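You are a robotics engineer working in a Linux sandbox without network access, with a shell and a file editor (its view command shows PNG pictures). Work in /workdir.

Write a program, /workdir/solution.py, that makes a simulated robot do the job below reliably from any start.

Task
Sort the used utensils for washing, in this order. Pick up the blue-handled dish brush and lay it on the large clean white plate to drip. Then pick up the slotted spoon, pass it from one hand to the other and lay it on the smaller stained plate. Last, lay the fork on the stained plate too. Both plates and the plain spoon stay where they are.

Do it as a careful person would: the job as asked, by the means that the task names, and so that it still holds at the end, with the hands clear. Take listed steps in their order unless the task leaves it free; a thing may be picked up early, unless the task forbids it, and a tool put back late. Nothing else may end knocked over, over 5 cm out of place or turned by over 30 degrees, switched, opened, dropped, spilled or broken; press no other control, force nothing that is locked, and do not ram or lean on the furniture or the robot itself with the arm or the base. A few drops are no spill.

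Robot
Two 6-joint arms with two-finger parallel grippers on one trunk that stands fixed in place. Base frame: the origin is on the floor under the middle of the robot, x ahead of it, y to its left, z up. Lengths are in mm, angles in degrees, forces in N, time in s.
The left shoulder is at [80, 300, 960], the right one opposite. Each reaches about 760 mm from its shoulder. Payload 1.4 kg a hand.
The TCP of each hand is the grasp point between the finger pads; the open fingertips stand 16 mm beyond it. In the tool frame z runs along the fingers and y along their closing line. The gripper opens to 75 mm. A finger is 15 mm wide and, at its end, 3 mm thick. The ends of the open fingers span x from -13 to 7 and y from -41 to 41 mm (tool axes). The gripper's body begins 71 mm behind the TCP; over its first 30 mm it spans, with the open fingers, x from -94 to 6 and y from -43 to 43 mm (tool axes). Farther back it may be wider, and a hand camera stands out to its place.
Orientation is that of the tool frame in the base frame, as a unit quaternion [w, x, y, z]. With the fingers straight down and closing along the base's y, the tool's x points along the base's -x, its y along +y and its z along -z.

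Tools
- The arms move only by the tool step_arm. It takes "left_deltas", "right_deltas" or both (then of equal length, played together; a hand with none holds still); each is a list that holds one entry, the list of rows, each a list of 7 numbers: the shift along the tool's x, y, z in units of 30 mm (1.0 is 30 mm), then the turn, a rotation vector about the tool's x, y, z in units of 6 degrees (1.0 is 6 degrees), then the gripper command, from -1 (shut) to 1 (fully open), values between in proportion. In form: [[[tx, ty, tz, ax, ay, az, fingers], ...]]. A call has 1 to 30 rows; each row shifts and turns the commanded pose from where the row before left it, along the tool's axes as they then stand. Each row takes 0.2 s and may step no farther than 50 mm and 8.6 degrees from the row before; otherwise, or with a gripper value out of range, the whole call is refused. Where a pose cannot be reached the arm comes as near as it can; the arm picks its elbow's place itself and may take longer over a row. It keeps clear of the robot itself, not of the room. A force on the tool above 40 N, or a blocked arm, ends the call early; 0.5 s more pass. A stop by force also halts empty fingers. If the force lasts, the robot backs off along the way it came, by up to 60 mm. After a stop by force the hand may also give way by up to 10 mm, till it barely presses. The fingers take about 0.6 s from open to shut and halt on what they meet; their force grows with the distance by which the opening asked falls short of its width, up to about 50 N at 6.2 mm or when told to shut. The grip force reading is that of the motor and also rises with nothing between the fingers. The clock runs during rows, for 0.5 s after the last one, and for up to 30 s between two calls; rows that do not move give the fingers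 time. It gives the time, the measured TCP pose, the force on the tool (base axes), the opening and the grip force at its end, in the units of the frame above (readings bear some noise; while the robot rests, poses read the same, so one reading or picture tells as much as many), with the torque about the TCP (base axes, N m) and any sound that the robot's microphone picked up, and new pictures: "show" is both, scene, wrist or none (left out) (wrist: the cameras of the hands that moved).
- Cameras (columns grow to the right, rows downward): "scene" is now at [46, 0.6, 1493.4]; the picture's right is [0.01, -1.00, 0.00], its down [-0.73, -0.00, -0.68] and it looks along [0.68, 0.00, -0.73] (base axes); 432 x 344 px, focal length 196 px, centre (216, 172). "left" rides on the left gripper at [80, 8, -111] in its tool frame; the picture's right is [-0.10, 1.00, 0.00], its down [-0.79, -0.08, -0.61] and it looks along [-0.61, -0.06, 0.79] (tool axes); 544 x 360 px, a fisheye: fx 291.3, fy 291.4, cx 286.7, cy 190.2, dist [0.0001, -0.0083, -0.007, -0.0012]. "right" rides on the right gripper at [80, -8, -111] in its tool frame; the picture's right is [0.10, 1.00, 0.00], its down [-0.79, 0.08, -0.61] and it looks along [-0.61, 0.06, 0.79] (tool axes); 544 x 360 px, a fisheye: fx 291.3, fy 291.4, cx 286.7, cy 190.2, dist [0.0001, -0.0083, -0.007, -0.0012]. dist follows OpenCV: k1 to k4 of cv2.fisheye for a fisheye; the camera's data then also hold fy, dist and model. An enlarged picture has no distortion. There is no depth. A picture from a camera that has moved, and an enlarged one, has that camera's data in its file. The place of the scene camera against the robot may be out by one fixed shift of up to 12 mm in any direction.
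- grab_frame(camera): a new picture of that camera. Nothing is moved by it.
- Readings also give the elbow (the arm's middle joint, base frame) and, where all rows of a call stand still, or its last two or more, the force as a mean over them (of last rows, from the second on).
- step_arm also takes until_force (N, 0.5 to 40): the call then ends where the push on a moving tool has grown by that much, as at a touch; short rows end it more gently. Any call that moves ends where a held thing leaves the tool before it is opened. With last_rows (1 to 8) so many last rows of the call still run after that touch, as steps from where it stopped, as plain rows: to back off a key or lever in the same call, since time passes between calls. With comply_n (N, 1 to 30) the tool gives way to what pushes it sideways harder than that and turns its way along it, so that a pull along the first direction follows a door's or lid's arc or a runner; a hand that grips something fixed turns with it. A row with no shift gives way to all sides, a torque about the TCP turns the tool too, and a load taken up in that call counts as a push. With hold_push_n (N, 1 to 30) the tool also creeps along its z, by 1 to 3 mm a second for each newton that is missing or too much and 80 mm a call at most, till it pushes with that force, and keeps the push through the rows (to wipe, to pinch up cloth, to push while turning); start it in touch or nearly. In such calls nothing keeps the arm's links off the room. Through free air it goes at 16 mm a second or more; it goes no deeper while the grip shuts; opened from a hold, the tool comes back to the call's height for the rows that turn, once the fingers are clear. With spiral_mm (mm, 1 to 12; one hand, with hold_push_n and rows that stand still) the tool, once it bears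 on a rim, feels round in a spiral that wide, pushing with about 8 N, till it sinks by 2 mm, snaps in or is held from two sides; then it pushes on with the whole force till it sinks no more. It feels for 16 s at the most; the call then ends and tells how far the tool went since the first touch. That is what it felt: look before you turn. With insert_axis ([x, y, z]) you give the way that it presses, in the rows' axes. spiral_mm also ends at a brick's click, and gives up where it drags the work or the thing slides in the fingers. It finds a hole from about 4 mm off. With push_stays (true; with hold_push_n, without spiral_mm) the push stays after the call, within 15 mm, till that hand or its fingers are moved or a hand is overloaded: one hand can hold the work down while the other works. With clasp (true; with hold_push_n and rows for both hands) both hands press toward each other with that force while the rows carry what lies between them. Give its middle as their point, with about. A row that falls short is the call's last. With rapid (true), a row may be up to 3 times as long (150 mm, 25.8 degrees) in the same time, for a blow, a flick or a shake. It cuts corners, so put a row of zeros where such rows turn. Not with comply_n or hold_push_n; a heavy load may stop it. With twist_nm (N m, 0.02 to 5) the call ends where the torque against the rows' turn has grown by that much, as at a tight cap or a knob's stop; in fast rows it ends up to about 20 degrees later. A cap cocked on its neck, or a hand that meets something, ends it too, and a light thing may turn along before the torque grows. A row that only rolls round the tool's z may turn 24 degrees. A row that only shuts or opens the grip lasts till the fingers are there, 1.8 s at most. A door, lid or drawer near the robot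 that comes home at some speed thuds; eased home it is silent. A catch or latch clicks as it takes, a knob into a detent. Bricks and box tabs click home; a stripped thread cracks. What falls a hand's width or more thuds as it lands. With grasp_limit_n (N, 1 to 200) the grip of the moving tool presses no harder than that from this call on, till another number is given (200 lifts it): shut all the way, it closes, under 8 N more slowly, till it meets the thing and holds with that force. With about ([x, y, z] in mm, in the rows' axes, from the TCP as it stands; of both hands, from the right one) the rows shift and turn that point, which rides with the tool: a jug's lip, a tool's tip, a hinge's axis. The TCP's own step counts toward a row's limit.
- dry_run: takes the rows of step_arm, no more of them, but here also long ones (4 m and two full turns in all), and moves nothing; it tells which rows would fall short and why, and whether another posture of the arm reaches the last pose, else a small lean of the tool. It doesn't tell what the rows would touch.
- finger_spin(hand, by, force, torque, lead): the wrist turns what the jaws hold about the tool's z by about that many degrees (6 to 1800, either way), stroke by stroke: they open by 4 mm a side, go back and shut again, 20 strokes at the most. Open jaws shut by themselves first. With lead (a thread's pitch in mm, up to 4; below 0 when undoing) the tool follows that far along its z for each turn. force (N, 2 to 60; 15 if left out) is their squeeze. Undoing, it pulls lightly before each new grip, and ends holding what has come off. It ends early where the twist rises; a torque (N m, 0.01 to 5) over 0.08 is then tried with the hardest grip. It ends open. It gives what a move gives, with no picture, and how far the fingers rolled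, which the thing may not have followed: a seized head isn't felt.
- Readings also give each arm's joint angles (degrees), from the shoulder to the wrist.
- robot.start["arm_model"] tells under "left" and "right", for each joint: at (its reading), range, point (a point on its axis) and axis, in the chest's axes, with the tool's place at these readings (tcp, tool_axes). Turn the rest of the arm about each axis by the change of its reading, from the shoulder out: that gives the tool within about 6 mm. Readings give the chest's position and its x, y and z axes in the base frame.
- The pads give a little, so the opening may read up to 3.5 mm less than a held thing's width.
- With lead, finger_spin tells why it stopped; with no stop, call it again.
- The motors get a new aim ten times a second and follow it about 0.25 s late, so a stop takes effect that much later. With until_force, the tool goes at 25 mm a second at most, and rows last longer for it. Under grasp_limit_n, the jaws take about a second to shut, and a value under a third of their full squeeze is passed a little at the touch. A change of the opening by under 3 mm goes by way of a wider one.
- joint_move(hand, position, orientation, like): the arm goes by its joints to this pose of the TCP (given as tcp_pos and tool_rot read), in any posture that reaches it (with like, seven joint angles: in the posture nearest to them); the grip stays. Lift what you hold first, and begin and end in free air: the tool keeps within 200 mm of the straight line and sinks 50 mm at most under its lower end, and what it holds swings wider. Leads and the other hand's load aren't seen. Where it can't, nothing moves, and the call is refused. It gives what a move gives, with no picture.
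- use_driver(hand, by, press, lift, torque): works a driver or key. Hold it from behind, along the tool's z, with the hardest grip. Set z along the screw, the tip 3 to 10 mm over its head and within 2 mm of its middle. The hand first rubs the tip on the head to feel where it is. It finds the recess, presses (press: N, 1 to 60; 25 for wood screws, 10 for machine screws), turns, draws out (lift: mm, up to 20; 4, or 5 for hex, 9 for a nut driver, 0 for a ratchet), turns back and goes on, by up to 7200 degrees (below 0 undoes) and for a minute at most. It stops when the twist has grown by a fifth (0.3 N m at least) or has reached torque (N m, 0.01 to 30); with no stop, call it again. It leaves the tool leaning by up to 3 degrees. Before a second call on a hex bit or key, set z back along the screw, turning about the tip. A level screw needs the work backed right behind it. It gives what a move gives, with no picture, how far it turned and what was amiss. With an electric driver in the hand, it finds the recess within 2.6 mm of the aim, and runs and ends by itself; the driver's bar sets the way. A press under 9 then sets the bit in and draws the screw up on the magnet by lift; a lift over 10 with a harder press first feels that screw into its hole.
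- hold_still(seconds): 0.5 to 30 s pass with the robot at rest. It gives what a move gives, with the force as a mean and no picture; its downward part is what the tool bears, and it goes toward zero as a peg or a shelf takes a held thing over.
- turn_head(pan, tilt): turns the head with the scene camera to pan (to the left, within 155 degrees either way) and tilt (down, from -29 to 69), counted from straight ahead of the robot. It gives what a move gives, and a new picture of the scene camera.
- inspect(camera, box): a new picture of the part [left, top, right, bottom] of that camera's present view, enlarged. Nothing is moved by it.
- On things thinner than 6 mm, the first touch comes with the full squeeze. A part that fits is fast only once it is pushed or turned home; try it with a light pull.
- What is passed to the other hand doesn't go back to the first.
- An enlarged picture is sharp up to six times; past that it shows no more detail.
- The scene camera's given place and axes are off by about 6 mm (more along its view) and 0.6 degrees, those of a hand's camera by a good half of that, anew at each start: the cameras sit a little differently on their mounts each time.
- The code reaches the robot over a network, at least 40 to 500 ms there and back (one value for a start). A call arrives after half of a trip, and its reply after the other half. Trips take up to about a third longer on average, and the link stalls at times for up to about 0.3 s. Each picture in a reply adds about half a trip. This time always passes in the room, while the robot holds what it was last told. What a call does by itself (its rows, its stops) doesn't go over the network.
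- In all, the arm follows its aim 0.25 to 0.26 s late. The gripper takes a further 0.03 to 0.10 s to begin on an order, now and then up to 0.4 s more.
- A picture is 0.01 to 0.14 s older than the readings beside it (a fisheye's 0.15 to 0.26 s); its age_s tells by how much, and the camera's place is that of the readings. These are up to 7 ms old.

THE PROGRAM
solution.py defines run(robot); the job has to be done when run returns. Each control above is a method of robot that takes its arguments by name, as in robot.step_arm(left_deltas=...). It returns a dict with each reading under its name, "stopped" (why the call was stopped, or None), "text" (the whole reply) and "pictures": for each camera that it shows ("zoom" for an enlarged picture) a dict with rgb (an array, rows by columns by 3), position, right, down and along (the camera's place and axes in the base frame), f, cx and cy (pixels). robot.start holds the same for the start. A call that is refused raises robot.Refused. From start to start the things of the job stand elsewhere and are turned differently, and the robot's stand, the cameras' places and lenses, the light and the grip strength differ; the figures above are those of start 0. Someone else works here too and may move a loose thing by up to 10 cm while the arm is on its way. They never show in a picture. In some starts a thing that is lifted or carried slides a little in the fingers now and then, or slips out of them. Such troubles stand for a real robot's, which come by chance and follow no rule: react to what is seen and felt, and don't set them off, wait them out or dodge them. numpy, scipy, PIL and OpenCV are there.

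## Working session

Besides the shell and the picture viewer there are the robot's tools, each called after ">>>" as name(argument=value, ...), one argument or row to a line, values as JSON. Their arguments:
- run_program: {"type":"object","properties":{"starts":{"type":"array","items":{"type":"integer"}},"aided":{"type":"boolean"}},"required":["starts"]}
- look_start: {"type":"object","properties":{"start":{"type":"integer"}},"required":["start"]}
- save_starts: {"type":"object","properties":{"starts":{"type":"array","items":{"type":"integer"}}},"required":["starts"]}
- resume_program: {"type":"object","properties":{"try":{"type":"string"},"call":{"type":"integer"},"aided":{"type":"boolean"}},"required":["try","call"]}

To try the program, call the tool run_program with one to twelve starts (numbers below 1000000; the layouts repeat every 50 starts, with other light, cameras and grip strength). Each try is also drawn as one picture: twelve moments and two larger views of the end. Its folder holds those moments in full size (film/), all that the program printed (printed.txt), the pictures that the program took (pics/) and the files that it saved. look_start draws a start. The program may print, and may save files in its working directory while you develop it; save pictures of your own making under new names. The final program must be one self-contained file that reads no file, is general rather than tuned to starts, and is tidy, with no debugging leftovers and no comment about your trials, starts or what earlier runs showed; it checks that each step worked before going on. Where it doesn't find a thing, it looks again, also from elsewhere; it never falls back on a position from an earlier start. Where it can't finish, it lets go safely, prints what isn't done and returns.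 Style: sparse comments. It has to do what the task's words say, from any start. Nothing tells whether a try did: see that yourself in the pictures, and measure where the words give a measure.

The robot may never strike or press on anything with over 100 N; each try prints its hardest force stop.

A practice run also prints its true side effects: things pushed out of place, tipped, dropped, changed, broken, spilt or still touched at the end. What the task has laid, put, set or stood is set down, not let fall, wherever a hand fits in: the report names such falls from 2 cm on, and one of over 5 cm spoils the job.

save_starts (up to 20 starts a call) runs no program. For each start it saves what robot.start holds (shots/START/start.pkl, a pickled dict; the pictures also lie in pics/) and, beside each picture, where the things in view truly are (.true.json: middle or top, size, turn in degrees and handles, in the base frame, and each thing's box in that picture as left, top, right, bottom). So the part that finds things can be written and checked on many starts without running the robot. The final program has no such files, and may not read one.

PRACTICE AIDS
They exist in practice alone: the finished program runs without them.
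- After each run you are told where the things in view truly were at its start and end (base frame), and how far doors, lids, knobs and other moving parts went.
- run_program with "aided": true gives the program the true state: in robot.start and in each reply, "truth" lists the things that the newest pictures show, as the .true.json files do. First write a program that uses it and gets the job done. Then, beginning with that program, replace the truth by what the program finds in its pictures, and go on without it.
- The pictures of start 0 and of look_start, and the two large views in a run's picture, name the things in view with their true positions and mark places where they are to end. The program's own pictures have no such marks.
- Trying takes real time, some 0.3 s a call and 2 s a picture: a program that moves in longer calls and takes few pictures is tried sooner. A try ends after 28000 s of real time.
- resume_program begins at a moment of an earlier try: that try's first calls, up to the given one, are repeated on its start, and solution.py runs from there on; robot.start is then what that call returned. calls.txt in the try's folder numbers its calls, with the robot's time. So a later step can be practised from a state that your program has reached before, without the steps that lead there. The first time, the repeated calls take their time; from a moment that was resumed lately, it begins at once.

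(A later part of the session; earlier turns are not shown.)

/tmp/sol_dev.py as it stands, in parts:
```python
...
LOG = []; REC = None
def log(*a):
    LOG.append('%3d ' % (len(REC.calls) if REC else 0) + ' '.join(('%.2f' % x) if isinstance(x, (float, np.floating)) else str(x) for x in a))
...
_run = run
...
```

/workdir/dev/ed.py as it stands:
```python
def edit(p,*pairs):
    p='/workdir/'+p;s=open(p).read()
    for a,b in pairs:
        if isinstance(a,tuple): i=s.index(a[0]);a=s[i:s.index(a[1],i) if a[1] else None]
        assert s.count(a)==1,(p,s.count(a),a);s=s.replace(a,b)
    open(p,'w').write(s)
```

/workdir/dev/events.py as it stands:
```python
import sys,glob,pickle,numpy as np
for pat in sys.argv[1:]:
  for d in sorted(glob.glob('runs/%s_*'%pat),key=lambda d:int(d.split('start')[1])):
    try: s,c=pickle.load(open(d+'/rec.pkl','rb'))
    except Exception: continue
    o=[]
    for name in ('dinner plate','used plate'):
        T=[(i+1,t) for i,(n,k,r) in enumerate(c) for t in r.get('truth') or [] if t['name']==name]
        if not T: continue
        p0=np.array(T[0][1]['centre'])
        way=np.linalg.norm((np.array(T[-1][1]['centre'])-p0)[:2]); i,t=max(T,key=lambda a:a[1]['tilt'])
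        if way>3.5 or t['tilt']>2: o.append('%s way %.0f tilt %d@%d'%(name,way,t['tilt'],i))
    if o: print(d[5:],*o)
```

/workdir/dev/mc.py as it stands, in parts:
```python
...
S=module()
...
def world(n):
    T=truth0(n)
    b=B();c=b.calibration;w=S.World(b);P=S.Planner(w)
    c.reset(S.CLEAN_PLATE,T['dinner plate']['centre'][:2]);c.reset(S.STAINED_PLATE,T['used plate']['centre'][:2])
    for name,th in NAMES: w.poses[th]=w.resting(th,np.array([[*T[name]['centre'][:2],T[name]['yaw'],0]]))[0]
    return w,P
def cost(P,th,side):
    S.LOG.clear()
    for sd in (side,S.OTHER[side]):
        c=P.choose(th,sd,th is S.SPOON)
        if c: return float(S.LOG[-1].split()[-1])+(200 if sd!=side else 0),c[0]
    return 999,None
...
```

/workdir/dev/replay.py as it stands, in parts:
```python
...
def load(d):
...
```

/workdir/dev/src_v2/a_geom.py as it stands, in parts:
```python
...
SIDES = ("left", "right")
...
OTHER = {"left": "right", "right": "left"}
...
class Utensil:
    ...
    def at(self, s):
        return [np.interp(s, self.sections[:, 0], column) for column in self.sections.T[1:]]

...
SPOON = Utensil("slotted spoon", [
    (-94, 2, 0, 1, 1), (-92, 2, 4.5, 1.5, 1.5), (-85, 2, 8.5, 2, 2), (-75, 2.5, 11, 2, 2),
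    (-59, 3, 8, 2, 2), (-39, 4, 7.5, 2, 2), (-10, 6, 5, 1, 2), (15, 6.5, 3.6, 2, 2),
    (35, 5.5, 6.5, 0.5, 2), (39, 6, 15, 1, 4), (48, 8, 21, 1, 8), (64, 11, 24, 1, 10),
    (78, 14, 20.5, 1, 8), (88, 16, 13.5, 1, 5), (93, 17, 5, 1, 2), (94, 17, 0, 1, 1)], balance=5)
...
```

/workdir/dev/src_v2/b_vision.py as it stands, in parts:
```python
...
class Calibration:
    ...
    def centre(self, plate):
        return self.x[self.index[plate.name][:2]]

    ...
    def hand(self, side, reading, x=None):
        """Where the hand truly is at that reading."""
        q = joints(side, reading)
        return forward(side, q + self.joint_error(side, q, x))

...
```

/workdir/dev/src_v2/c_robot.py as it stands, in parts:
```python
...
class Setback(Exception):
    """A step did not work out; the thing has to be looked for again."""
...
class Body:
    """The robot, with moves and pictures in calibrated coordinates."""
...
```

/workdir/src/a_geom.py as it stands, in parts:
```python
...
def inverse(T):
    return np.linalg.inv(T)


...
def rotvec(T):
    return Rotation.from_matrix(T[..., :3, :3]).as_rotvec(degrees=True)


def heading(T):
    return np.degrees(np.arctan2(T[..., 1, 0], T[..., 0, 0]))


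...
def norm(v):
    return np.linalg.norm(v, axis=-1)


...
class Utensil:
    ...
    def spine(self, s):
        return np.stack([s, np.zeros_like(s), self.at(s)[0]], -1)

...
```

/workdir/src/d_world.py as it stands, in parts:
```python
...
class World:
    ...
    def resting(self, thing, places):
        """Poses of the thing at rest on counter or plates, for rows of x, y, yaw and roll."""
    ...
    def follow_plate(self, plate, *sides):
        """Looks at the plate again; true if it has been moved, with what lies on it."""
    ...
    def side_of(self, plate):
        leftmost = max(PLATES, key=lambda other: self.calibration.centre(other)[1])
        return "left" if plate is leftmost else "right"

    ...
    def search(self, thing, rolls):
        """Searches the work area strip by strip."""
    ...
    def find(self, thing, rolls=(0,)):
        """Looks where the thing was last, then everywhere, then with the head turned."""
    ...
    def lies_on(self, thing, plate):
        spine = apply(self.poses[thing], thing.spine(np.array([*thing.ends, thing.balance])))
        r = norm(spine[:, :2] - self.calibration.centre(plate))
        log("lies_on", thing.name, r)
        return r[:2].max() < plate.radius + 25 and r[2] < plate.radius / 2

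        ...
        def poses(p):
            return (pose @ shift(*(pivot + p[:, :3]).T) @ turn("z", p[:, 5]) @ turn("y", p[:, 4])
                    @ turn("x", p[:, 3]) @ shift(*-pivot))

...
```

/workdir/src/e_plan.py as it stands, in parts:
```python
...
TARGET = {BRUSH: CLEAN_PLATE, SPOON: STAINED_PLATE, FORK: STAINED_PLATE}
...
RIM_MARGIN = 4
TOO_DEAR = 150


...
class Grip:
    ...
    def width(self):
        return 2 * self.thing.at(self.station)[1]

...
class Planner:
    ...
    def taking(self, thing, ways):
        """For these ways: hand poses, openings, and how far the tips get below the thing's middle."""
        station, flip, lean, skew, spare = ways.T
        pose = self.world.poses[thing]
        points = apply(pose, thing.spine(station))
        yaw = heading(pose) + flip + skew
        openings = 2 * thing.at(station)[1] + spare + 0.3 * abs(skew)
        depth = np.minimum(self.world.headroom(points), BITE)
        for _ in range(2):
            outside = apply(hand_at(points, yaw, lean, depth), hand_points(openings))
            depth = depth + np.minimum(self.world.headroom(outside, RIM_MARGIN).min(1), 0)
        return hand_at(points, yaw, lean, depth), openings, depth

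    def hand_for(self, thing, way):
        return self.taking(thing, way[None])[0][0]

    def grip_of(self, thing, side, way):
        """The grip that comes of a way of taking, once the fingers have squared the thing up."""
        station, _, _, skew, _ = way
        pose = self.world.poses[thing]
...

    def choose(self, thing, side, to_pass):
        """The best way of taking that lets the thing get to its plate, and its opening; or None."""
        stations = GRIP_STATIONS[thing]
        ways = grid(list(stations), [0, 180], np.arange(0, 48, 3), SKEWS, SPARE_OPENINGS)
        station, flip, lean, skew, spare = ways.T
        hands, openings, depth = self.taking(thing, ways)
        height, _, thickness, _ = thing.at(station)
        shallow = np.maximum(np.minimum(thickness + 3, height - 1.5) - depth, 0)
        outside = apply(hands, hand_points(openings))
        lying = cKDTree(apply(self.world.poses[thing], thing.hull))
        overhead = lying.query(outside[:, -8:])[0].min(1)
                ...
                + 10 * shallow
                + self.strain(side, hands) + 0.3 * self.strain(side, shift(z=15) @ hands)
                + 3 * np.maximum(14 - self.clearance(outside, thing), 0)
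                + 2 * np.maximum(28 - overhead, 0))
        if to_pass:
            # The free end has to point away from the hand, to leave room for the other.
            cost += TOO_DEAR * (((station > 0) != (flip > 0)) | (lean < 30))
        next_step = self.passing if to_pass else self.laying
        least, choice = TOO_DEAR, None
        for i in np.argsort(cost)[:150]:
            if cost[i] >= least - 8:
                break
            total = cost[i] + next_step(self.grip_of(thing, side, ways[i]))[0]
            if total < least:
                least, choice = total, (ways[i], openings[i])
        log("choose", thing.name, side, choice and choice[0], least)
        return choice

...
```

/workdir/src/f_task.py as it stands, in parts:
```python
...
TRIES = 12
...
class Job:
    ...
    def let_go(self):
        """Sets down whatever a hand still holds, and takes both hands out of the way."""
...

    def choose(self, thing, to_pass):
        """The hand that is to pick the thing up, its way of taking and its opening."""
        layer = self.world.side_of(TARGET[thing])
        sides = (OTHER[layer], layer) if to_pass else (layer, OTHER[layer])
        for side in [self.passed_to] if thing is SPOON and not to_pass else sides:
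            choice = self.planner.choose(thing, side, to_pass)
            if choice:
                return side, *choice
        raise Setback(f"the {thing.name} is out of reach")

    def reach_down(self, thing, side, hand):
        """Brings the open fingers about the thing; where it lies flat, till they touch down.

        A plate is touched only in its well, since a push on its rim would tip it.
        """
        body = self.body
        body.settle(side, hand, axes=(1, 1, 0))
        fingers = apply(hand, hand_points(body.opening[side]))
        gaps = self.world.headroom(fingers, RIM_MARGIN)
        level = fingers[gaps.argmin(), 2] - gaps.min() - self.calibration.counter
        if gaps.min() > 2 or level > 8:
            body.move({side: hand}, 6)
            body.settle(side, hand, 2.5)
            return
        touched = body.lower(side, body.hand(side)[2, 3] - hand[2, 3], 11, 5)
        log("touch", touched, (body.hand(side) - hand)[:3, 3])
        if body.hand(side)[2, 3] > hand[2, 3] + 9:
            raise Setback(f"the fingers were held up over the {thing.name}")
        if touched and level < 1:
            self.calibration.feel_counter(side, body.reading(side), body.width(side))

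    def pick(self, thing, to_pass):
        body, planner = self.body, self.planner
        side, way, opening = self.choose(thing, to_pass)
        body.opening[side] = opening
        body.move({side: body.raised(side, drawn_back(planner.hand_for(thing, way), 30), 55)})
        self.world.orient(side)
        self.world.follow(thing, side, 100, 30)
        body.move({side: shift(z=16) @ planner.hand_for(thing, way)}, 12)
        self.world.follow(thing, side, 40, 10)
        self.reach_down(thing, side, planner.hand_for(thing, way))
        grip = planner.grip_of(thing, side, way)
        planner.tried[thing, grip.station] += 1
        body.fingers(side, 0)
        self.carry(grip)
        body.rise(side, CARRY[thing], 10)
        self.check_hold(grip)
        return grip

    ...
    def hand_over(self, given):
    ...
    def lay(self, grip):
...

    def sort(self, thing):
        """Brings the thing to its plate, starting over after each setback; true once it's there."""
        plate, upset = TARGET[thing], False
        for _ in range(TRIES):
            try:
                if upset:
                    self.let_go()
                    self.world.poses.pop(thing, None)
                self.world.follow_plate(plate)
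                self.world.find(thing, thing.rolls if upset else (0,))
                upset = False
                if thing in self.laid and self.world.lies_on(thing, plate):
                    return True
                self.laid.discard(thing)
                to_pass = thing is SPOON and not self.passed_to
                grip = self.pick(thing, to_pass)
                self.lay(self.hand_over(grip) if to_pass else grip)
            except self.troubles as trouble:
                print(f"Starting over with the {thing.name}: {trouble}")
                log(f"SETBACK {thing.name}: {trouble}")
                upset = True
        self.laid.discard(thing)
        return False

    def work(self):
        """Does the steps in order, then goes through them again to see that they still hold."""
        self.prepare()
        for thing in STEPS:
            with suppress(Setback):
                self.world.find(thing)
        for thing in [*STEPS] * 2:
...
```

```bash
cd /workdir; cat > dev/mc2.py <<'E'
import sys,time;sys.path.insert(0,'/workdir/dev')
from mc import *
rng=np.random.default_rng(int(sys.argv[1]));res=[]
for n in range(int(sys.argv[2]),int(sys.argv[3])):
    for name,th,side,tp in (('brush',S.BRUSH,'right',False),('spoonR',S.SPOON,'right',True),('spoonL',S.SPOON,'left',False),('fork',S.FORK,'left',False)):
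        for k in range(2):
            w,P=world(n);plate=S.TARGET[th];c=w.calibration.centre(plate);p0=w.poses[th]
            if th is not S.BRUSH: w.poses[S.BRUSH]=w.resting(S.BRUSH,np.array([[*w.calibration.centre(S.CLEAN_PLATE),0,0]]))[0]
            if th is S.FORK: w.poses[S.SPOON]=w.resting(S.SPOON,np.array([[*(c+[5,-17]),170,0]]))[0]
            u=(p0[:2,3]-c);u/=np.linalg.norm(u);r=rng.uniform(0.3,1.25)*plate.radius
            if tp: r=rng.uniform(0.9,1.5)*plate.radius
            yaw=S.heading(p0)+rng.uniform(-25,25) if name!='spoonL' else S.heading(p0)+rng.uniform(0,80)
            if name=='spoonR': yaw=S.heading(p0)+rng.uniform(0,90)
            pl=np.array([[*(c+u*r+rng.normal(size=2)*15),yaw,0]])
            w.poses[th]=w.resting(th,pl)[0];t=time.time()
            out=None
            for sd in ((side,) if name=='spoonL' else (side,S.OTHER[side])):
                S.LOG.clear();ch=P.choose(th,sd,tp)
                if ch: out=(sd,ch[0],float(S.LOG[-1].split()[-1]),P.taking(th,ch[0][None])[2][0]);break
            res.append(out[2] if out else 999)
            if not out or out[2]>45 or out[0]!=side: print(n,name,'r/R %.2f'%(np.linalg.norm(pl[0,:2]-c)/plate.radius),pl[0,:3].round(),out,'%.1fs'%(time.time()-t),flush=True)
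print(np.percentile(res,[25,50,75,90,95]),(np.array(res)>900).mean())
E
nproc; (for a in 0 10 20 30; do OMP_NUM_THREADS=1 python3 dev/mc2.py 1 $a $((a+10)) > /tmp/mc2_$a.txt 2>&1 & done; wait); cat /tmp/mc2_*.txt | sed 's/np.float64//; s/array//' | cut -c1-150
```

```text
2
3 spoonL r/R 1.25 [646.  24.  58.] None 0.2s
6 spoonR r/R 1.21 [584.  58.   4.] ('right', ([-74.,   0.,  45.,  36.,  14.]), 77.85, (1.1142580430134785)) 1.2s
9 spoonL r/R 1.01 [603.  40.  38.] ('left', ([ 22.,   0.,  45., -28.,  26.]), 49.81, (2.187079811512035)) 0.3s
9 spoonL r/R 1.07 [614.  39.  22.] None 0.2s
[ 4.  11.6 19.7 40.7 44.7] 0.025
15 spoonR r/R 1.00 [ 479.  105. -167.] ('right', ([ 14., 180.,  42., -20.,  26.]), 105.35, (-1.6766857385423464)) 1.4s
16 spoonR r/R 1.20 [496.  34.   4.] None 0.4s
18 spoonR r/R 0.82 [ 595.  133. -142.] None 69.7s
18 spoonR r/R 1.25 [623.  95. -80.] None 46.6s
[ 3.   9.9 19.  30.2 38.2] 0.0375
23 spoonL r/R 1.27 [603.  60.  62.] ('left', ([-74., 180.,  45.,  36.,  26.]), 88.62, (2.5122665483615947)) 0.6s
25 brush r/R 1.08 [ 611. -211.   -7.] ('right', ([60.,  0., 42.,  0., 26.]), 55.54, (18.0)) 0.3s
25 spoonR r/R 1.42 [556. 190.   7.] ('right', ([-74.,   0.,  45.,  20.,  26.]), 47.19, (2.2116723936162543)) 1.5s
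25 spoonR r/R 1.20 [546. 233. -15.] None 144.8s
26 spoonR r/R 1.24 [554.  56. -61.] ('left', ([-74.,   0.,  39.,   0.,  26.]), 20.14, (10.644666838870762)) 0.7s
27 spoonR r/R 1.23 [571. 100. 174.] ('right', ([ 22., 180.,  45.,  28.,  26.]), 103.06, (-1.9740816888628387)) 0.6s
[ 3.7 11.6 20.3 37.8 47.6] 0.0125
33 spoonR r/R 1.00 [ 512.  110. -134.] ('right', ([ 14., 180.,  45., -12.,  26.]), 65.39, (-0.10535661697588239)) 3.6s
36 spoonR r/R 1.25 [610.  37. -82.] ('left', ([-74.,   0.,  42.,  12.,  26.]), 34.78, (11.02872370629143)) 1.4s
36 spoonL r/R 1.32 [606.  28. -93.] ('left', ([14.,  0., 45., 36., 26.]), 47.47, (12.794795870419534)) 0.6s
37 spoonR r/R 1.23 [602.  41.  12.] None 0.4s
39 spoonL r/R 1.00 [629.   8.  37.] ('left', ([-74.,   0.,  45., -28.,  26.]), 45.67, (3.341863038029487)) 0.4s
[ 4.9 12.3 23.9 36.3 41.9] 0.0125
```

```bash
cd /workdir/dev; python3 - <<'E'
from ed import edit
edit('src/e_plan.py',
('TOO_DEAR = 150\n','EASY, TOO_DEAR = 35, 150\n'),
('''    def choose(self, thing, side, to_pass):
        """The best way of taking that lets the thing get to its plate, and its opening; or None."""
''','''    def choose(self, thing, side, to_pass, limit):
        """The best way of taking that lets the thing get to its plate, or None."""
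'''),
('least, choice = TOO_DEAR, None','least, choice = limit, None'),
('least, choice = total, (ways[i], openings[i])','least, choice = total, ways[i]'),
('log("choose", thing.name, side, choice and choice[0], least)','log("choose", thing.name, side, choice, least)'),
('''        """For these ways: hand poses, openings, and how far the tips get below the thing's middle."""
''','''        """For each way: the hand's pose, its opening, and its tips' depth below the spine."""
'''),
('''    def hand_for(self, thing, way):
        return self.taking(thing, way[None])[0][0]
''','''    def hand_for(self, thing, way):
        return self.taking(thing, way[None])[0][0]

    def opening_for(self, thing, way):
        return self.taking(thing, way[None])[1][0]
'''))
edit('src/f_task.py',
(('    def choose(self, thing, to_pass):','    def reach_down'),
'''    def choose(self, thing, to_pass, limit):
        """The hand that is to pick the thing up and its way of taking, or None."""
        layer = self.world.side_of(TARGET[thing])
        sides = (OTHER[layer], layer) if to_pass else (layer, OTHER[layer])
        for side in [self.passed_to] if thing is SPOON and not to_pass else sides:
            way = self.planner.choose(thing, side, to_pass, limit)
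            if way is not None:
                return side, way
        return None

'''),
('''    def pick(self, thing, to_pass):
        body, planner = self.body, self.planner
        side, way, opening = self.choose(thing, to_pass)
        body.opening[side] = opening
''','''    def pick(self, thing, side, way):
        body, planner = self.body, self.planner
        body.opening[side] = planner.opening_for(thing, way)
'''),
(('    def sort(self, thing):','            except self.troubles as trouble:\n                print(f"Starting'),
'''    def sort(self, thing):
        """Brings the thing to its plate, starting over after each setback; true once it's there.

        What has slipped onto the plate is laid anew, unless it is awkward to get at.
        """
        plate, upset, retakes = TARGET[thing], False, 0
        for _ in range(TRIES):
            try:
                if upset:
                    self.let_go()
                    self.world.poses.pop(thing, None)
                self.world.follow_plate(plate)
                self.world.find(thing, thing.rolls if upset else (0,))
                upset = False
                to_pass = thing is SPOON and not self.passed_to
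                there = not to_pass and self.world.lies_on(thing, plate)
                if there and thing in self.laid:
                    return True
                choice = self.choose(thing, to_pass, EASY if there else TOO_DEAR)
                retakes += there
                if there and (not choice or retakes > 3):
                    print(f"The {thing.name} has slipped onto the {plate.name} and is left there.")
                    self.laid.add(thing)
                    return True
                self.laid.discard(thing)
                if not choice:
                    raise Setback(f"the {thing.name} is out of reach")
                grip = self.pick(thing, *choice)
                self.lay(self.hand_over(grip) if to_pass else grip)
'''))
E
cat > t_drop.py <<'E'
def main(robot):
    rng = np.random.default_rng(int(abs(robot.start['left_ft_force'][0]*1000+robot.start['left_tcp_pos'][0]*10+robot.start['right_tcp_pos'][1]*10)))
    left = {'dish brush': 2, 'spoon right': 1, 'spoon left': 2, 'fork': 2}
    held = {}
    _carry, _play = Job.carry, Body.play
    def carry(self, grip):
        held[grip.side] = grip.thing; _carry(self, grip)
    def drop(self, side, key, f):
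        left[key] -= 1
        self.opening[side] = self.width(side) + 12; _play(self, {side: [self.command[side]]}, 4)
        self.opening[side] = 0; _play(self, {side: [self.command[side]]}, 4)
        log(' ! INJECT', key, '%.2f' % f, self.hand(side)[:3, 3])
        raise Setback('injected')
    def play(self, paths, rest=2):
        for side in SIDES:
            if not len(self.load[side]): continue
            key = 'spoon ' + side if held[side] is SPOON else held[side].name
            if not left.get(key): continue
            if side in paths:
                path = paths[side]
                if norm((path[-1] - self.command[side])[:2, 3]) > 30 or norm(rotvec(inverse(path[-1]) @ self.command[side])) > 30:
                    f = rng.uniform(0.3, 1.05) if key != 'spoon left' else rng.uniform(0, 1.05)
                    if key == 'spoon right' and rng.random() < 0.4: continue
                    _play(self, {side: path[:max(1, int(f * len(path)))]}, 1)
                    drop(self, side, key, f)
            elif key == 'spoon right' and not len(self.load[OTHER[side]]) and rng.random() < 0.4:
                _play(self, paths, rest); drop(self, side, key, 9)
        _play(self, paths, rest)
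    Job.carry, Body.play = carry, play
    _run(robot)
E
cd ..; sed -i 's/ch=P.choose(th,sd,tp)/ch=P.choose(th,sd,tp,150);ch=None if ch is None else [ch]/' dev/mc2.py; sed -i 's/c=P.choose(th,sd,th is S.SPOON)/c=P.choose(th,sd,th is S.SPOON,150);c=None if c is None else [c]/' dev/mc.py
sh dev/build.sh t_drop; timeout 500 python3 dev/mc.py 1 | cut -c1-200 | head -24
```

```text
0 dish 2 slot 1 fork 1
1 dish 6 slot 6 fork 0
2 dish 6 slot 8 [[658.  40. 184.] c213 [ 22. 180.  45.   0.  26.]] fork 0
3 dish 5 slot 3 fork 5
4 dish 0 slot 7 fork 0
5 dish 6 slot 9 fork 0
6 dish 7 slot 6 [[631.  48. -10.] c247 [-42.   0.  39.  -6.  14.]] fork 0
7 dish 0 slot 7 fork 0
8 dish 11 slot 7 [[692. -78. 160.] c68 [ 22. 180.  45.  36.  26.]] fork 0
9 dish 6 slot 8 fork 7
10 dish 0 slot 7 fork 0
11 dish 0 slot 7 fork 0
12 dish 4 slot 10 fork 0
13 dish 8 slot 6 fork 0
14 dish 2 slot 6 fork 0
15 dish 0 slot 1 fork 0
16 dish 0 slot 7 fork 0
17 dish 0 slot 6 fork 0
18 dish 5 slot 14 [[ 685.   12. -180.] c999 None] fork 3
19 dish 5 slot 6 fork 0
20 dish 5 slot 15 fork 2
21 dish 0 slot 1 fork 0
22 dish 0 slot 7 fork 0
23 dish 7 slot 3 fork 0
```

>>> run_program(
  starts=[1,4,17,22],
  aided=true,
)

```text
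start 1: the program ran to its end; ended at 733 s after 424 calls; force stops 0; side effects: fork was let fall 4 cm into its place; picture: runs/018_start1/film.png
truly, at the start (base frame, mm): dish brush middle [616.0, -130.0, 888.0], turned 0.0 degrees; dinner plate middle [555.0, -356.0, 880.0], turned -17.0 degrees; slotted spoon middle [636.0, -40.0, 878.0], turned 0.0 degrees; used plate middle [487.0, 211.0, 878.0], turned 79.0 degrees; fork middle [523.0, 461.0, 878.0], turned 134.0 degrees; top bench drawer unit drawer middle [568.0, 200.0, 744.0], slid to 0.0 (shut 0.0, open 475.0)
truly, at the end (base frame, mm): dish brush middle [556.0, -353.0, 908.0], turned -7.0 degrees; dinner plate middle [555.0, -356.0, 880.0], turned -17.0 degrees; slotted spoon middle [492.0, 228.0, 890.0], turned 170.0 degrees; used plate middle [489.0, 211.0, 878.0], turned 79.0 degrees; fork middle [484.0, 227.0, 893.0], turned 168.0 degrees
truly, parts that move: top bench drawer unit drawer slides from 0 (shut) to 475 (open) mm: 0 at the start, 0 to 0 on the way, 0 at the end; second bench drawer unit drawer slides from 0 (shut) to 475 (open) mm: 0 at the start, 0 to 0 on the way, 0 at the end; red stop button slides from 0 (shut) to 4 (open) mm: -0 at the start, -0 to -0 on the way, -0 at the end; third bench drawer unit drawer slides from 0 (shut) to 475 (open) mm: 0 at the start, 0 to 0 on the way, 0 at the end; green wash button slides from 0 (shut) to 4 (open) mm: -0 at the start, -0 to -0 on the way, -0 at the end; main switch turns from 0 (shut) to 90 (open) degrees: 0 at the start, 0 to 0 on the way, 0 at the end; belt switch turns from 0 (shut) to 50 (open) degrees: 0 at the start, 0 to 0 on the way, 0 at the end
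Starting over with the dish brush: injected
Starting over with the slotted spoon: injected
Starting over with the slotted spoon: injected
Starting over with the fork: injected
Starting over with the fork: injected
Starting over with the fork: the fork is no longer where it was
Starting over with the fork: the fork is no longer where it was
Starting over with the fork: the fork is no longer where it was
Starting over with the fork: the fork is no longer where it was
Starting over with the fork: the fork is no longer where it was
Starting over with the fork: the fork is no longer where it was
Starting over with the fork: the fork is no longer where it was
Starting over with the fork: the fork is no longer where it was
Starting over with the fork: the fork is no longer where it was
Starting over with the fork: the fork is no longer where it was
Not done: laying the fork on the stained plate

start 4: the program ran to its end; ended at 961 s after 436 calls; force stops 0; side effects: fork was dropped, not set down; fork was let fall 6 cm into its place; picture: runs/018_start4/film.png
truly, at the start (base frame, mm): dish brush middle [449.0, -180.0, 887.0], turned 0.0 degrees; dinner plate middle [497.0, -442.0, 880.0], turned -15.0 degrees; slotted spoon middle [449.0, -73.0, 878.0], turned -29.0 degrees; used plate middle [489.0, 142.0, 878.0], turned -15.0 degrees; fork middle [522.0, 323.0, 878.0], turned -21.0 degrees; top bench drawer unit drawer middle [618.0, 150.0, 744.0], slid to 0.0 (shut 0.0, open 475.0); left bench cupboard door middle [419.0, -283.0, 491.0], turned to 0.0 degrees (shut 0.0, open 108.0); second bench drawer unit drawer middle [618.0, 150.0, 609.0], slid to 0.0 (shut 0.0, open 475.0)
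truly, at the end (base frame, mm): dish brush middle [497.0, -438.0, 908.0], turned -14.0 degrees; dinner plate middle [497.0, -442.0, 880.0], turned -15.0 degrees; slotted spoon middle [510.0, 157.0, 890.0], turned 149.0 degrees; used plate middle [491.0, 139.0, 878.0], turned -19.0 degrees; fork middle [499.0, 132.0, 886.0], turned -28.0 degrees
truly, parts that move: top bench drawer unit drawer slides from 0 (shut) to 475 (open) mm: 0 at the start, 0 to 0 on the way, 0 at the end; left bench cupboard door turns from 0 (shut) to 108 (open) degrees: 0 at the start, 0 to 0 on the way, 0 at the end; second bench drawer unit drawer slides from 0 (shut) to 475 (open) mm: 0 at the start, 0 to 0 on the way, 0 at the end; right bench cupboard door turns from 0 (shut) to 108 (open) degrees: 0 at the start, 0 to 0 on the way, 0 at the end; third bench drawer unit drawer slides from 0 (shut) to 475 (open) mm: 0 at the start, 0 to 0 on the way, 0 at the end; red stop button slides from 0 (shut) to 4 (open) mm: -0 at the start, -0 to -0 on the way, -0 at the end; green wash button slides from 0 (shut) to 4 (open) mm: -0 at the start, -0 to -0 on the way, -0 at the end
Starting over with the dish brush: injected
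Starting over with the dish brush: injected
Starting over with the slotted spoon: injected
Starting over with the slotted spoon: injected
Starting over with the slotted spoon: the slotted spoon is no longer where it was
Starting over with the slotted spoon: injected
Starting over with the slotted spoon: the slotted spoon is out of reach
Starting over with the slotted spoon: the slotted spoon is out of reach
Starting over with the slotted spoon: the slotted spoon is out of reach
Starting over with the slotted spoon: the slotted spoon is out of reach
Starting over with the slotted spoon: the slotted spoon is out of reach
Starting over with the slotted spoon: the slotted spoon is out of reach
Starting over with the fork: injected
Starting over with the fork: injected
Starting over with the fork: the left hand does not hold the fork
The fork has slipped onto the stained plate and is left there.

start 17: the program ran to its end; ended at 815 s after 428 calls; force stops 0; side effects: fork was let fall 4 cm into its place; picture: runs/018_start17/film.png
truly, at the start (base frame, mm): dish brush middle [445.0, -85.0, 888.0], turned 178.0 degrees; dinner plate middle [444.0, -293.0, 880.0], turned -99.0 degrees; slotted spoon middle [427.0, 35.0, 878.0], turned -17.0 degrees; used plate middle [500.0, 213.0, 878.0], turned -90.0 degrees; fork middle [440.0, 430.0, 878.0], turned -59.0 degrees; top bench drawer unit drawer middle [568.0, 200.0, 744.0], slid to 0.0 (shut 0.0, open 475.0)
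truly, at the end (base frame, mm): dish brush middle [441.0, -298.0, 908.0], turned 180.0 degrees; dinner plate middle [444.0, -293.0, 880.0], turned -99.0 degrees; slotted spoon middle [503.0, 197.0, 890.0], turned 168.0 degrees; used plate middle [503.0, 215.0, 878.0], turned -89.0 degrees; fork middle [511.0, 238.0, 888.0], turned 165.0 degrees
truly, parts that move: top bench drawer unit drawer slides from 0 (shut) to 475 (open) mm: 0 at the start, 0 to 0 on the way, 0 at the end; second bench drawer unit drawer slides from 0 (shut) to 475 (open) mm: 0 at the start, 0 to 0 on the way, 0 at the end; red stop button slides from 0 (shut) to 4 (open) mm: -0 at the start, -0 to -0 on the way, -0 at the end; green wash button slides from 0 (shut) to 4 (open) mm: -0 at the start, -0 to -0 on the way, -0 at the end; belt switch turns from 0 (shut) to 50 (open) degrees: 0 at the start, 0 to 0 on the way, 0 at the end; left bench cupboard door turns from 0 (shut) to 108 (open) degrees: 0 at the start, 0 to 0 on the way, 0 at the end; third bench drawer unit drawer slides from 0 (shut) to 475 (open) mm: 0 at the start, 0 to 0 on the way, 0 at the end; main switch turns from 0 (shut) to 90 (open) degrees: 0 at the start, 0 to 0 on the way, 0 at the end
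Starting over with the dish brush: injected
Starting over with the dish brush: injected
Starting over with the slotted spoon: injected
Starting over with the slotted spoon: injected
Starting over with the slotted spoon: the slotted spoon is no longer where it was
Starting over with the slotted spoon: the slotted spoon is no longer where it was
Starting over with the slotted spoon: the slotted spoon is no longer where it was
Starting over with the slotted spoon: injected
Starting over with the fork: injected
Starting over with the fork: injected

start 22: the program ran to its end; ended at 581 s after 345 calls; force stops 0; side effects: fork was dropped, not set down; fork was let fall 6 cm into its place; picture: runs/018_start22/film.png
truly, at the start (base frame, mm): dish brush middle [532.0, -180.0, 888.0], turned 0.0 degrees; dinner plate middle [512.0, -443.0, 880.0], turned -146.0 degrees; slotted spoon middle [552.0, -90.0, 878.0], turned 0.0 degrees; used plate middle [436.0, 102.0, 878.0], turned -73.0 degrees; fork middle [411.0, 355.0, 878.0], turned 42.0 degrees; top bench drawer unit drawer middle [568.0, 150.0, 744.0], slid to 0.0 (shut 0.0, open 475.0)
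truly, at the end (base frame, mm): dish brush middle [515.0, -439.0, 908.0], turned -18.0 degrees; dinner plate middle [512.0, -443.0, 880.0], turned -146.0 degrees; slotted spoon middle [431.0, 85.0, 890.0], turned 151.0 degrees; used plate middle [439.0, 100.0, 878.0], turned -72.0 degrees; fork middle [457.0, 118.0, 887.0], turned -30.0 degrees
truly, parts that move: top bench drawer unit drawer slides from 0 (shut) to 475 (open) mm: 0 at the start, 0 to 0 on the way, 0 at the end; second bench drawer unit drawer slides from 0 (shut) to 475 (open) mm: 0 at the start, 0 to 0 on the way, 0 at the end; left bench cupboard door turns from 0 (shut) to 108 (open) degrees: 0 at the start, 0 to 0 on the way, 0 at the end; third bench drawer unit drawer slides from 0 (shut) to 475 (open) mm: 0 at the start, 0 to 0 on the way, 0 at the end
Starting over with the dish brush: injected
Starting over with the dish brush: injected
Starting over with the slotted spoon: injected
Starting over with the slotted spoon: injected
Starting over with the fork: injected
Starting over with the fork: injected
Starting over with the fork: stopped in row 1 (left hand): the held thing left the tool; the commanded pose is now the measured one
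```

```bash
cd /workdir; cat > dev/lg.py <<'E'
import sys,pickle,re
d=sys.argv[1];a,b=int(sys.argv[2]),int(sys.argv[3]);keys=sys.argv[4].split(',') if len(sys.argv)>4 else ('find','choose','follow','SETB','INJ','lies','refound','touch','passing')
s,c=pickle.load(open('runs/%s/rec.pkl'%d,'rb'))
def tr(n,name):
    for i in range(n-1,-1,-1):
        for t in c[i][2].get('truth') or []:
            if t['name']==name: return '%s y%d t%d'%([int(x) for x in t['centre']],t['yaw'],t['tilt'])
for l in open('runs/%s/log.txt'%d):
    n=int(l.split()[0])
    if a<=n<=b and any(k in l for k in keys):
        m=re.search('dish brush|slotted spoon|fork',l)
        print(l.rstrip()[:110], '  TRUE '+str(tr(n,m[0])) if m and ('find' in l or 'INJ' in l) else '')
E
python3 dev/events.py 018; python3 dev/lg.py 018_start1 190 290; echo; python3 dev/lg.py 018_start17 320 430;echo; python3 dev/lg.py 018_start22 225 430
```

```text
018_start4 used plate way 4 tilt 0@1
018_start17 used plate way 4 tilt 0@1
018_start22 used plate way 4 tilt 0@1
191 find slotted spoon 0.68 7.41   TRUE [487, 199, 889] y159 t7
191 lies_on slotted spoon [100.2  89.7  11.7] 
191 choose slotted spoon left [ 14. 180.  39.   0.  26.] 0.31 
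194 follow slotted spoon 0.63 [-3.1  1.5  0.3] 0.60 
196 follow slotted spoon 0.59 [ 0.1  0.2 -0. ] -0.02 
202 touch True [ 5.5 -1.4 -0. ] 
216 lay touch [ 4.9  1.1 -0.2] 
223 plate refound stained plate [ 1.9 -0.6] 
224 find slotted spoon 0.61 7.41   TRUE [492, 228, 890] y170 t7
224 lies_on slotted spoon [97.2 95.1 18.9] 
226 find fork 0.76 0.00   TRUE [523, 461, 878] y134 t0
226 lies_on fork [207.8 311.6 250.6] 
226 choose fork left [-25. 180.  24.   0.  26.] 1.69 
229 follow fork 0.85 [ 4.6  2.  -0. ] 0.35 
231 follow fork 0.85 [-1.2  1.   0. ] -0.19 
235 touch True [ 1.  -0.9  1. ] 
241  ! INJECT fork 0.42 [547.1 339.2 941.9]   TRUE [510, 358, 878] y149 t0
241 SETBACK fork: injected 
254 find fork 0.77 7.11   TRUE [510, 358, 878] y149 t0
254 lies_on fork [137.3 197.8 147.5] 
254 choose fork left [-10. 180.  21.   0.  26.] 2.79 
257 follow fork 0.90 [ 0.4  3.2 -0.1] 0.85 
259 follow fork 0.85 [-0.9 -0.8  0. ] -0.57 
264 touch True [1.9 1.3 0.8] 
270  ! INJECT fork 0.79 [517.9 223.  943.4]   TRUE [484, 227, 893] y168 t7
270 SETBACK fork: injected 
283 find fork 0.52 11.88   TRUE [484, 227, 893] y168 t7
283 lies_on fork [196.5 297.5 236.8] 
283 choose fork left [-40. 180.  21.   0.  26.] 5.32 
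286 follow fork 0.35 [ 110.  -105.7   16.9] -24.21 
286 SETBACK fork: the fork is no longer where it was 

321 plate refound stained plate [3.  1.7] 
330 find slotted spoon 0.65 0.00   TRUE [500, 199, 890] y170 t6
330 lies_on slotted spoon [96.5 94.8 16.8] 
332 find fork 0.78 0.00   TRUE [440, 430, 878] y-59 t0
332 lies_on fork [305.8 141.4 222.7] 
332 choose fork left [-25. 180.  21.   0.  26.] 3.66 
335 follow fork 0.83 [ 4.5 -2.9  0. ] -1.50 
337 follow fork 0.73 [0.4 1.2 0. ] -0.01 
344 touch True [ 1.5 -0.6 -2.2] 
350  ! INJECT fork 0.75 [498.4 287.4 947.5]   TRUE [488, 272, 892] y-156 t15
350 SETBACK fork: injected 
363 find fork 0.80 -13.85   TRUE [488, 272, 892] y-156 t15
363 lies_on fork [109.2  98.3  58.4] 
363 choose fork left [-10. 180.  21.   0.  26.] 3.85 
366 follow fork 0.78 [ 2.6  1.5 -0.5] -0.26 
368 follow fork 0.81 [-0.4  1.   0.1] 0.22 
377  ! INJECT fork 1.02 [511.  228.7 946.1]   TRUE [506, 231, 886] y158 t4
377 SETBACK fork: injected 
390 find fork 0.81 -0.56   TRUE [506, 231, 886] y158 t4
390 lies_on fork [82.2 91.  14.1] 
390 choose fork left [ 10. 180.  24.   0.  26.] 23.56 
393 follow fork 0.86 [-0.4  2.6  0.2] -0.16 
395 follow fork 0.78 [-1.8 -0.3  0. ] 0.03 
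403 touch True [ 4.8 -2.3 -2.8] 
416 lay touch [ 0.1 -2.7 -2.4] 
422 find fork 0.79 -0.56   TRUE [511, 238, 888] y165 t6
422 lies_on fork [87.  90.  22.5] 
424 find dish brush 0.72 -4.65   TRUE [441, -298, 908] y180 t2
424 lies_on dish brush [127.  123.9   8.4] 
426 find slotted spoon 0.60 0.00   TRUE [503, 197, 890] y168 t7
426 lies_on slotted spoon [97.4 94.5 18.3] 
428 find fork 0.77 -0.56   TRUE [511, 238, 888] y165 t6
428 lies_on fork [88.2 88.8 22.3] 

230 plate refound stained plate [ 3.2 -1.8] 
231 find slotted spoon 0.66 4.67   TRUE [431, 85, 890] y151 t6
231 lies_on slotted spoon [94.3 97.5 19.2] 
233 find fork 0.76 0.00   TRUE [411, 355, 878] y42 t0
233 lies_on fork [216.2 311.9 254.3] 
233 choose fork left [-25.   0.  21.   0.  26.] 3.59 
236 follow fork 0.81 [-1.7  0.1 -0. ] -0.03 
238 follow fork 0.75 [-1.4  0.2  0. ] -0.65 
244 touch True [ 0.1 -0.1  0.2] 
249  ! INJECT fork 0.78 [438.4 177.1 945.2]   TRUE [447, 162, 891] y-28 t14
249 SETBACK fork: injected 
262 find fork 0.80 9.58   TRUE [447, 162, 891] y-28 t14
262 lies_on fork [124.9  81.6  61.5] 
262 choose fork left [-10.   0.  21.   0.  26.] 5.57 
265 follow fork 0.64 [ 2.8 -0.9  0.9] 1.21 
267 follow fork 0.66 [-7.8  3.9 -0.5] 0.44 
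276  ! INJECT fork 0.58 [442.8 147.7 952.6]   TRUE [447, 148, 890] y-28 t8
276 SETBACK fork: injected 
289 find fork 0.79 7.67   TRUE [447, 148, 890] y-28 t8
289 lies_on fork [112.6  80.4  47.1] 
289 choose fork left [-25.   0.  21.   0.  26.] 7.59 
292 follow fork 0.66 [0.8 0.6 0.3] 1.10 
294 follow fork 0.68 [-1.6 -0.1 -0.3] -0.43 
299 SETBACK fork: stopped in row 1 (left hand): the held thing left the tool; the commanded pose is now the me 
312 find fork 0.75 2.54   TRUE [436, 155, 889] y-30 t7
312 lies_on fork [126.7  68.3  55.1] 
312 choose fork left [-10.   0.  21.   0.  26.] 9.58 
315 follow fork 0.67 [ 4.3 -0.5  0.8] 0.49 
317 follow fork 0.67 [-2.2 -0.6  0. ] 1.14 
333 lay touch [ 1.5 -2.5 -0.5] 
339 find fork 0.87 2.54   TRUE [457, 118, 887] y-30 t6
339 lies_on fork [84.5 92.4 22.6] 
341 find dish brush 0.83 -5.67   TRUE [515, -439, 908] y-18 t2
341 lies_on dish brush [128.2 122.9   8.4] 
343 find slotted spoon 0.63 4.67   TRUE [431, 85, 890] y151 t6
343 lies_on slotted spoon [94.2 97.6 19. ] 
345 find fork 0.88 2.54   TRUE [457, 118, 887] y-30 t6
345 lies_on fork [83.5 93.2 22.6] 
```

```bash
cd /workdir; python3 dev/lg.py 018_start4 120 440 find,choose,follow,SETB,INJ,lies,refound | cut -c1-130
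```

```text
121 find dish brush 0.80 -4.12   TRUE [497, -438, 908] y-14 t2
121 lies_on dish brush [131.1 120.1   6.2] 
123 find slotted spoon 0.74 0.00   TRUE [449, -73, 878] y-29 t0
123 choose slotted spoon right [-42.   0.  39.   0.  26.] 6.87 
126 follow slotted spoon 0.71 [-0.2  0.7 -0.4] 0.23 
128 follow slotted spoon 0.64 [1.5 1.2 0. ] -1.11 
148  ! INJECT spoon right 9.00 [ 495.3 -115.8  935.8] 
148 SETBACK slotted spoon: injected 
164 find slotted spoon 0.73 1.87   TRUE [487, -71, 878] y89 t0
164 choose slotted spoon right [-42.   0.  39.   0.  26.] 10.88 
167 follow slotted spoon 0.61 [-0.5  2.   0. ] 2.25 
169 follow slotted spoon 0.55 [0.7 2.8 0. ] 0.37 
205  ! INJECT spoon left 0.63 [486.9  58.5 927.8] 
205 SETBACK slotted spoon: injected 
218 find slotted spoon 0.62 22.30   TRUE [494, 39, 893] y123 t8
218 lies_on slotted spoon [195.2  59.5 107.4] 
218 choose slotted spoon left [ 22. 180.  42.   0.  26.] 25.89 
221 follow slotted spoon 0.57 [-13.7  13.    2.1] -5.69 
221 SETBACK slotted spoon: the slotted spoon is no longer where it was 
233 find slotted spoon 0.61 29.43   TRUE [494, 39, 893] y123 t8
233 lies_on slotted spoon [198.3  54.2 108.4] 
233 choose slotted spoon left [-42. 180.  30.  28.  26.] 33.80 
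237 follow slotted spoon 0.54 [-1.5  0.9  0.7] 0.55 
239 follow slotted spoon 0.58 [ 1.  -3.1 -1.6] -1.47 
251  ! INJECT spoon left 0.27 [547.7  21.6 932.2] 
251 SETBACK slotted spoon: injected 
264 find slotted spoon 0.58 -29.91   TRUE [485, 49, 893] y133 t20
264 lies_on slotted spoon [705.  884.2 798.3] 
264 choose slotted spoon left None 150 
264 SETBACK slotted spoon: the slotted spoon is out of reach 
273 find slotted spoon 0.58 -29.88   TRUE [485, 49, 893] y133 t20
273 lies_on slotted spoon [705.8 884.9 799. ] 
273 choose slotted spoon left None 150 
273 SETBACK slotted spoon: the slotted spoon is out of reach 
282 find slotted spoon 0.64 -29.89   TRUE [485, 49, 893] y133 t20
282 lies_on slotted spoon [479.8 657.5 571.9] 
282 choose slotted spoon left None 150 
282 SETBACK slotted spoon: the slotted spoon is out of reach 
291 find slotted spoon 0.57 -29.69   TRUE [485, 49, 893] y133 t20
291 lies_on slotted spoon [521.8 695.5 611.5] 
291 choose slotted spoon left None 150 
291 SETBACK slotted spoon: the slotted spoon is out of reach 
300 find slotted spoon 0.52 -28.62   TRUE [485, 49, 893] y133 t20
300 lies_on slotted spoon [705.  884.3 798.3] 
300 choose slotted spoon left None 150 
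300 SETBACK slotted spoon: the slotted spoon is out of reach 
309 find slotted spoon 0.55 29.99   TRUE [485, 49, 893] y133 t20
309 lies_on slotted spoon [535.6 360.  441.3] 
309 choose slotted spoon left None 150 
309 SETBACK slotted spoon: the slotted spoon is out of reach 
318 find slotted spoon 0.52 4.74   TRUE [485, 49, 893] y133 t20
318 lies_on slotted spoon [172.8  77.2  92.1] 
318 choose slotted spoon left [-48. 180.  30.   0.  26.] 16.19 
322 follow slotted spoon 0.77 [ 1.6 -0.   0.1] -1.95 
324 follow slotted spoon 0.77 [-2.5 -1.5  0.5] -2.83 
345 plate refound stained plate [ 2.1 -3.3] 
346 find slotted spoon 0.61 4.74   TRUE [496, 152, 890] y158 t5
346 lies_on slotted spoon [95.5 95.1 14.4] 
348 find fork 0.61 0.00   TRUE [522, 323, 878] y-21 t0
348 lies_on fork [217.2 187.7 184.3] 
348 choose fork left [-25.   0.  21.   0.  26.] 3.47 
351 follow fork 0.73 [-0.1  3.  -0.3] -1.63 
353 follow fork 0.69 [ 2.  -0.9  0. ] 0.28 
367  ! INJECT fork 0.68 [491.2 198.3 951.2]   TRUE [500, 186, 890] y-18 t13
367 SETBACK fork: injected 
380 find fork 0.77 13.16   TRUE [500, 186, 890] y-18 t13
380 lies_on fork [104.9  89.4  46.1] 
380 choose fork left [-10.   0.  18.   0.  26.] 22.19 
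383 follow fork 0.65 [1.6 0.4 0.4] 0.66 
385 follow fork 0.66 [-5.4  1.6 -0.3] -0.69 
394  ! INJECT fork 0.81 [485.3 135.  951.8]   TRUE [490, 127, 887] y-18 t4
394 SETBACK fork: injected 
407 find fork 0.62 -14.47   TRUE [490, 127, 887] y-18 t4
407 lies_on fork [86.9 86.3 12.7] 
407 choose fork left [-55.   0.  18.   0.  26.] 30.21 
410 follow fork 0.61 [-1.2  3.   0.2] 2.33 
412 follow fork 0.61 [ 2.8 -1.4 -0.2] -1.74 
416 SETBACK fork: the left hand does not hold the fork 
430 find fork 0.62 -0.99   TRUE [499, 132, 886] y-28 t2
430 lies_on fork [77.9 93.4  9. ] 
430 choose fork left None 35 
430 choose fork right None 35 
432 find dish brush 0.80 -4.12   TRUE [497, -438, 908] y-14 t2
432 lies_on dish brush [131.3 119.9   6.4] 
434 find slotted spoon 0.66 4.74   TRUE [510, 157, 890] y149 t8
434 lies_on slotted spoon [106.6  89.6  27. ] 
436 find fork 0.68 -0.99   TRUE [499, 132, 886] y-28 t2
436 lies_on fork [78.6 92.7  8.7] 
```

```bash
cd /workdir; python3 dev/lg.py 018_start17 150 320 find,choose,follow,SETB,INJ,refound | cut -c1-130; echo; python3 dev/lg.py 018_start1 45 190 find,choose,follow,SETB,INJ,refound | cut -c1-130; grep -h -B1 'no longer' runs/01[2367]_*/log.txt | grep follow
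```

```text
162 find slotted spoon 0.74 6.29   TRUE [466, 3, 878] y76 t0
162 choose slotted spoon right [-48.   0.  36.   0.  26.] 16.88 
165 follow slotted spoon 0.64 [-2.9  0.2  0.3] 1.24 
167 follow slotted spoon 0.58 [0.1 1.1 0. ] 0.52 
197  ! INJECT spoon left 0.59 [463.2 141.5 916.5] 
197 SETBACK slotted spoon: injected 
210 find slotted spoon 0.65 19.05   TRUE [483, 131, 892] y128 t17
210 choose slotted spoon left [-74. 180.  30.   0.  26.] 25.95 
213 follow slotted spoon 0.76 [ 5.1 -5.6 -0.3] -1.96 
215 follow slotted spoon 0.56 [ 11.5 -18.3  -0.7] -2.43 
215 SETBACK slotted spoon: the slotted spoon is no longer where it was 
227 find slotted spoon 0.65 19.28   TRUE [483, 131, 892] y128 t17
227 choose slotted spoon left [-74. 180.  30.   0.  26.] 25.93 
230 follow slotted spoon 0.75 [ 4.  -4.1 -0.7] -0.47 
232 follow slotted spoon 0.58 [ 11.2 -17.6  -0.9] -2.77 
232 SETBACK slotted spoon: the slotted spoon is no longer where it was 
244 find slotted spoon 0.68 17.35   TRUE [483, 131, 892] y128 t17
244 choose slotted spoon left [-74. 180.  30.   0.  26.] 26.07 
247 follow slotted spoon 0.75 [ 4.4 -3.8 -0.8] -1.59 
249 follow slotted spoon 0.59 [ 11.1 -16.9   0.2] -1.82 
249 SETBACK slotted spoon: the slotted spoon is no longer where it was 
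261 find slotted spoon 0.74 24.33   TRUE [483, 131, 892] y128 t17
261 choose slotted spoon left [-42. 180.  24.   0.  26.] 22.86 
264 follow slotted spoon 0.77 [-2.6  0.3  0.1] -0.97 
266 follow slotted spoon 0.76 [ 2.  -3.7 -0.2] 0.75 
274  ! INJECT spoon left 0.56 [530.1 155.9 927.2] 
274 SETBACK slotted spoon: injected 
287 find slotted spoon 0.67 12.71   TRUE [491, 183, 890] y149 t11
287 choose slotted spoon left [ 14. 180.  39.   0.  26.] 0.37 
290 follow slotted spoon 0.63 [-1.2  2.  -0. ] -0.58 
292 follow slotted spoon 0.68 [ 0.1 -0.6 -0.4] -0.58 

 45 find fork 0.74 0.00   TRUE [523, 461, 878] y134 t0
 47 find dish brush 0.90 0.00   TRUE [616, -130, 888] y0 t0
 47 choose dish brush right [ 0.  0. 33.  0. 26.] 5.49 
 51 follow dish brush 0.74 [-4.3  1.4  0. ] 1.54 
 53 follow dish brush 0.69 [ 1.9 -1.4  0. ] -0.12 
 63  ! INJECT dish brush 1.00 [ 560.2 -340.7  930.3]   TRUE [559, -337, 908] y-5 t1
 63 SETBACK dish brush: injected 
 81 find dish brush 0.82 -4.53   TRUE [570, -338, 908] y-5 t1
 81 choose dish brush right [-20.   0.  15.   0.  26.] 2.07 
 84 follow dish brush 0.88 [-3.3 -0.6 -0.1] 1.42 
 86 follow dish brush 0.76 [-2.7 -0.1  0. ] 0.07 
107 find dish brush 0.81 -4.53   TRUE [556, -353, 908] y-7 t2
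109 find slotted spoon 0.77 0.00   TRUE [636, -40, 878] y0 t0
109 choose slotted spoon right [-42.   0.  39.   0.  26.] 5.98 
113 follow slotted spoon 0.65 [-6.6  2.9 -0.1] 1.22 
115 follow slotted spoon 0.61 [ 1.3 -1.6  0. ] -0.65 
128  ! INJECT spoon right 0.85 [508.  -41.2 928.5] 
128 SETBACK slotted spoon: injected 
141 find slotted spoon 0.70 -3.27   TRUE [521, -4, 878] y76 t0
141 choose slotted spoon right [-42.   0.  39.   0.  26.] 10.00 
144 follow slotted spoon 0.66 [-0.8 -3.3  0.7] 0.57 
146 follow slotted spoon 0.49 [-1.1  3.6  0. ] 0.72 
178  ! INJECT spoon left 0.91 [477.1 203.4 934.5] 
178 SETBACK slotted spoon: injected 
 48 follow dish brush 0.77 [-17.8 -56.6   0.3] -1.73
137 follow fork 0.70 [12.9 83.  -0.6] 15.08
153 follow fork 0.73 [ 37.7 -70.5  -0.5] 2.07
 80 follow slotted spoon 0.76 [-63.3   9.2  -0.7] 1.22
 49 follow dish brush 0.61 [ 64.1 -27.9   0.1] 0.09
 51 follow dish brush 0.77 [14.1 50.1  0.6] -0.82
147 follow fork 0.74 [42.9 36.2 -0.9] 0.47
 52 follow dish brush 0.66 [62.8 41.4 -0. ] -0.97
137 follow fork 0.66 [-19.6 -80.7   0.1] 5.19
105 follow slotted spoon 0.62 [27.4 88.4 -0. ] -15.91
 77 follow slotted spoon 0.60 [-86.2 -39.7  -0.1] -354.75
```

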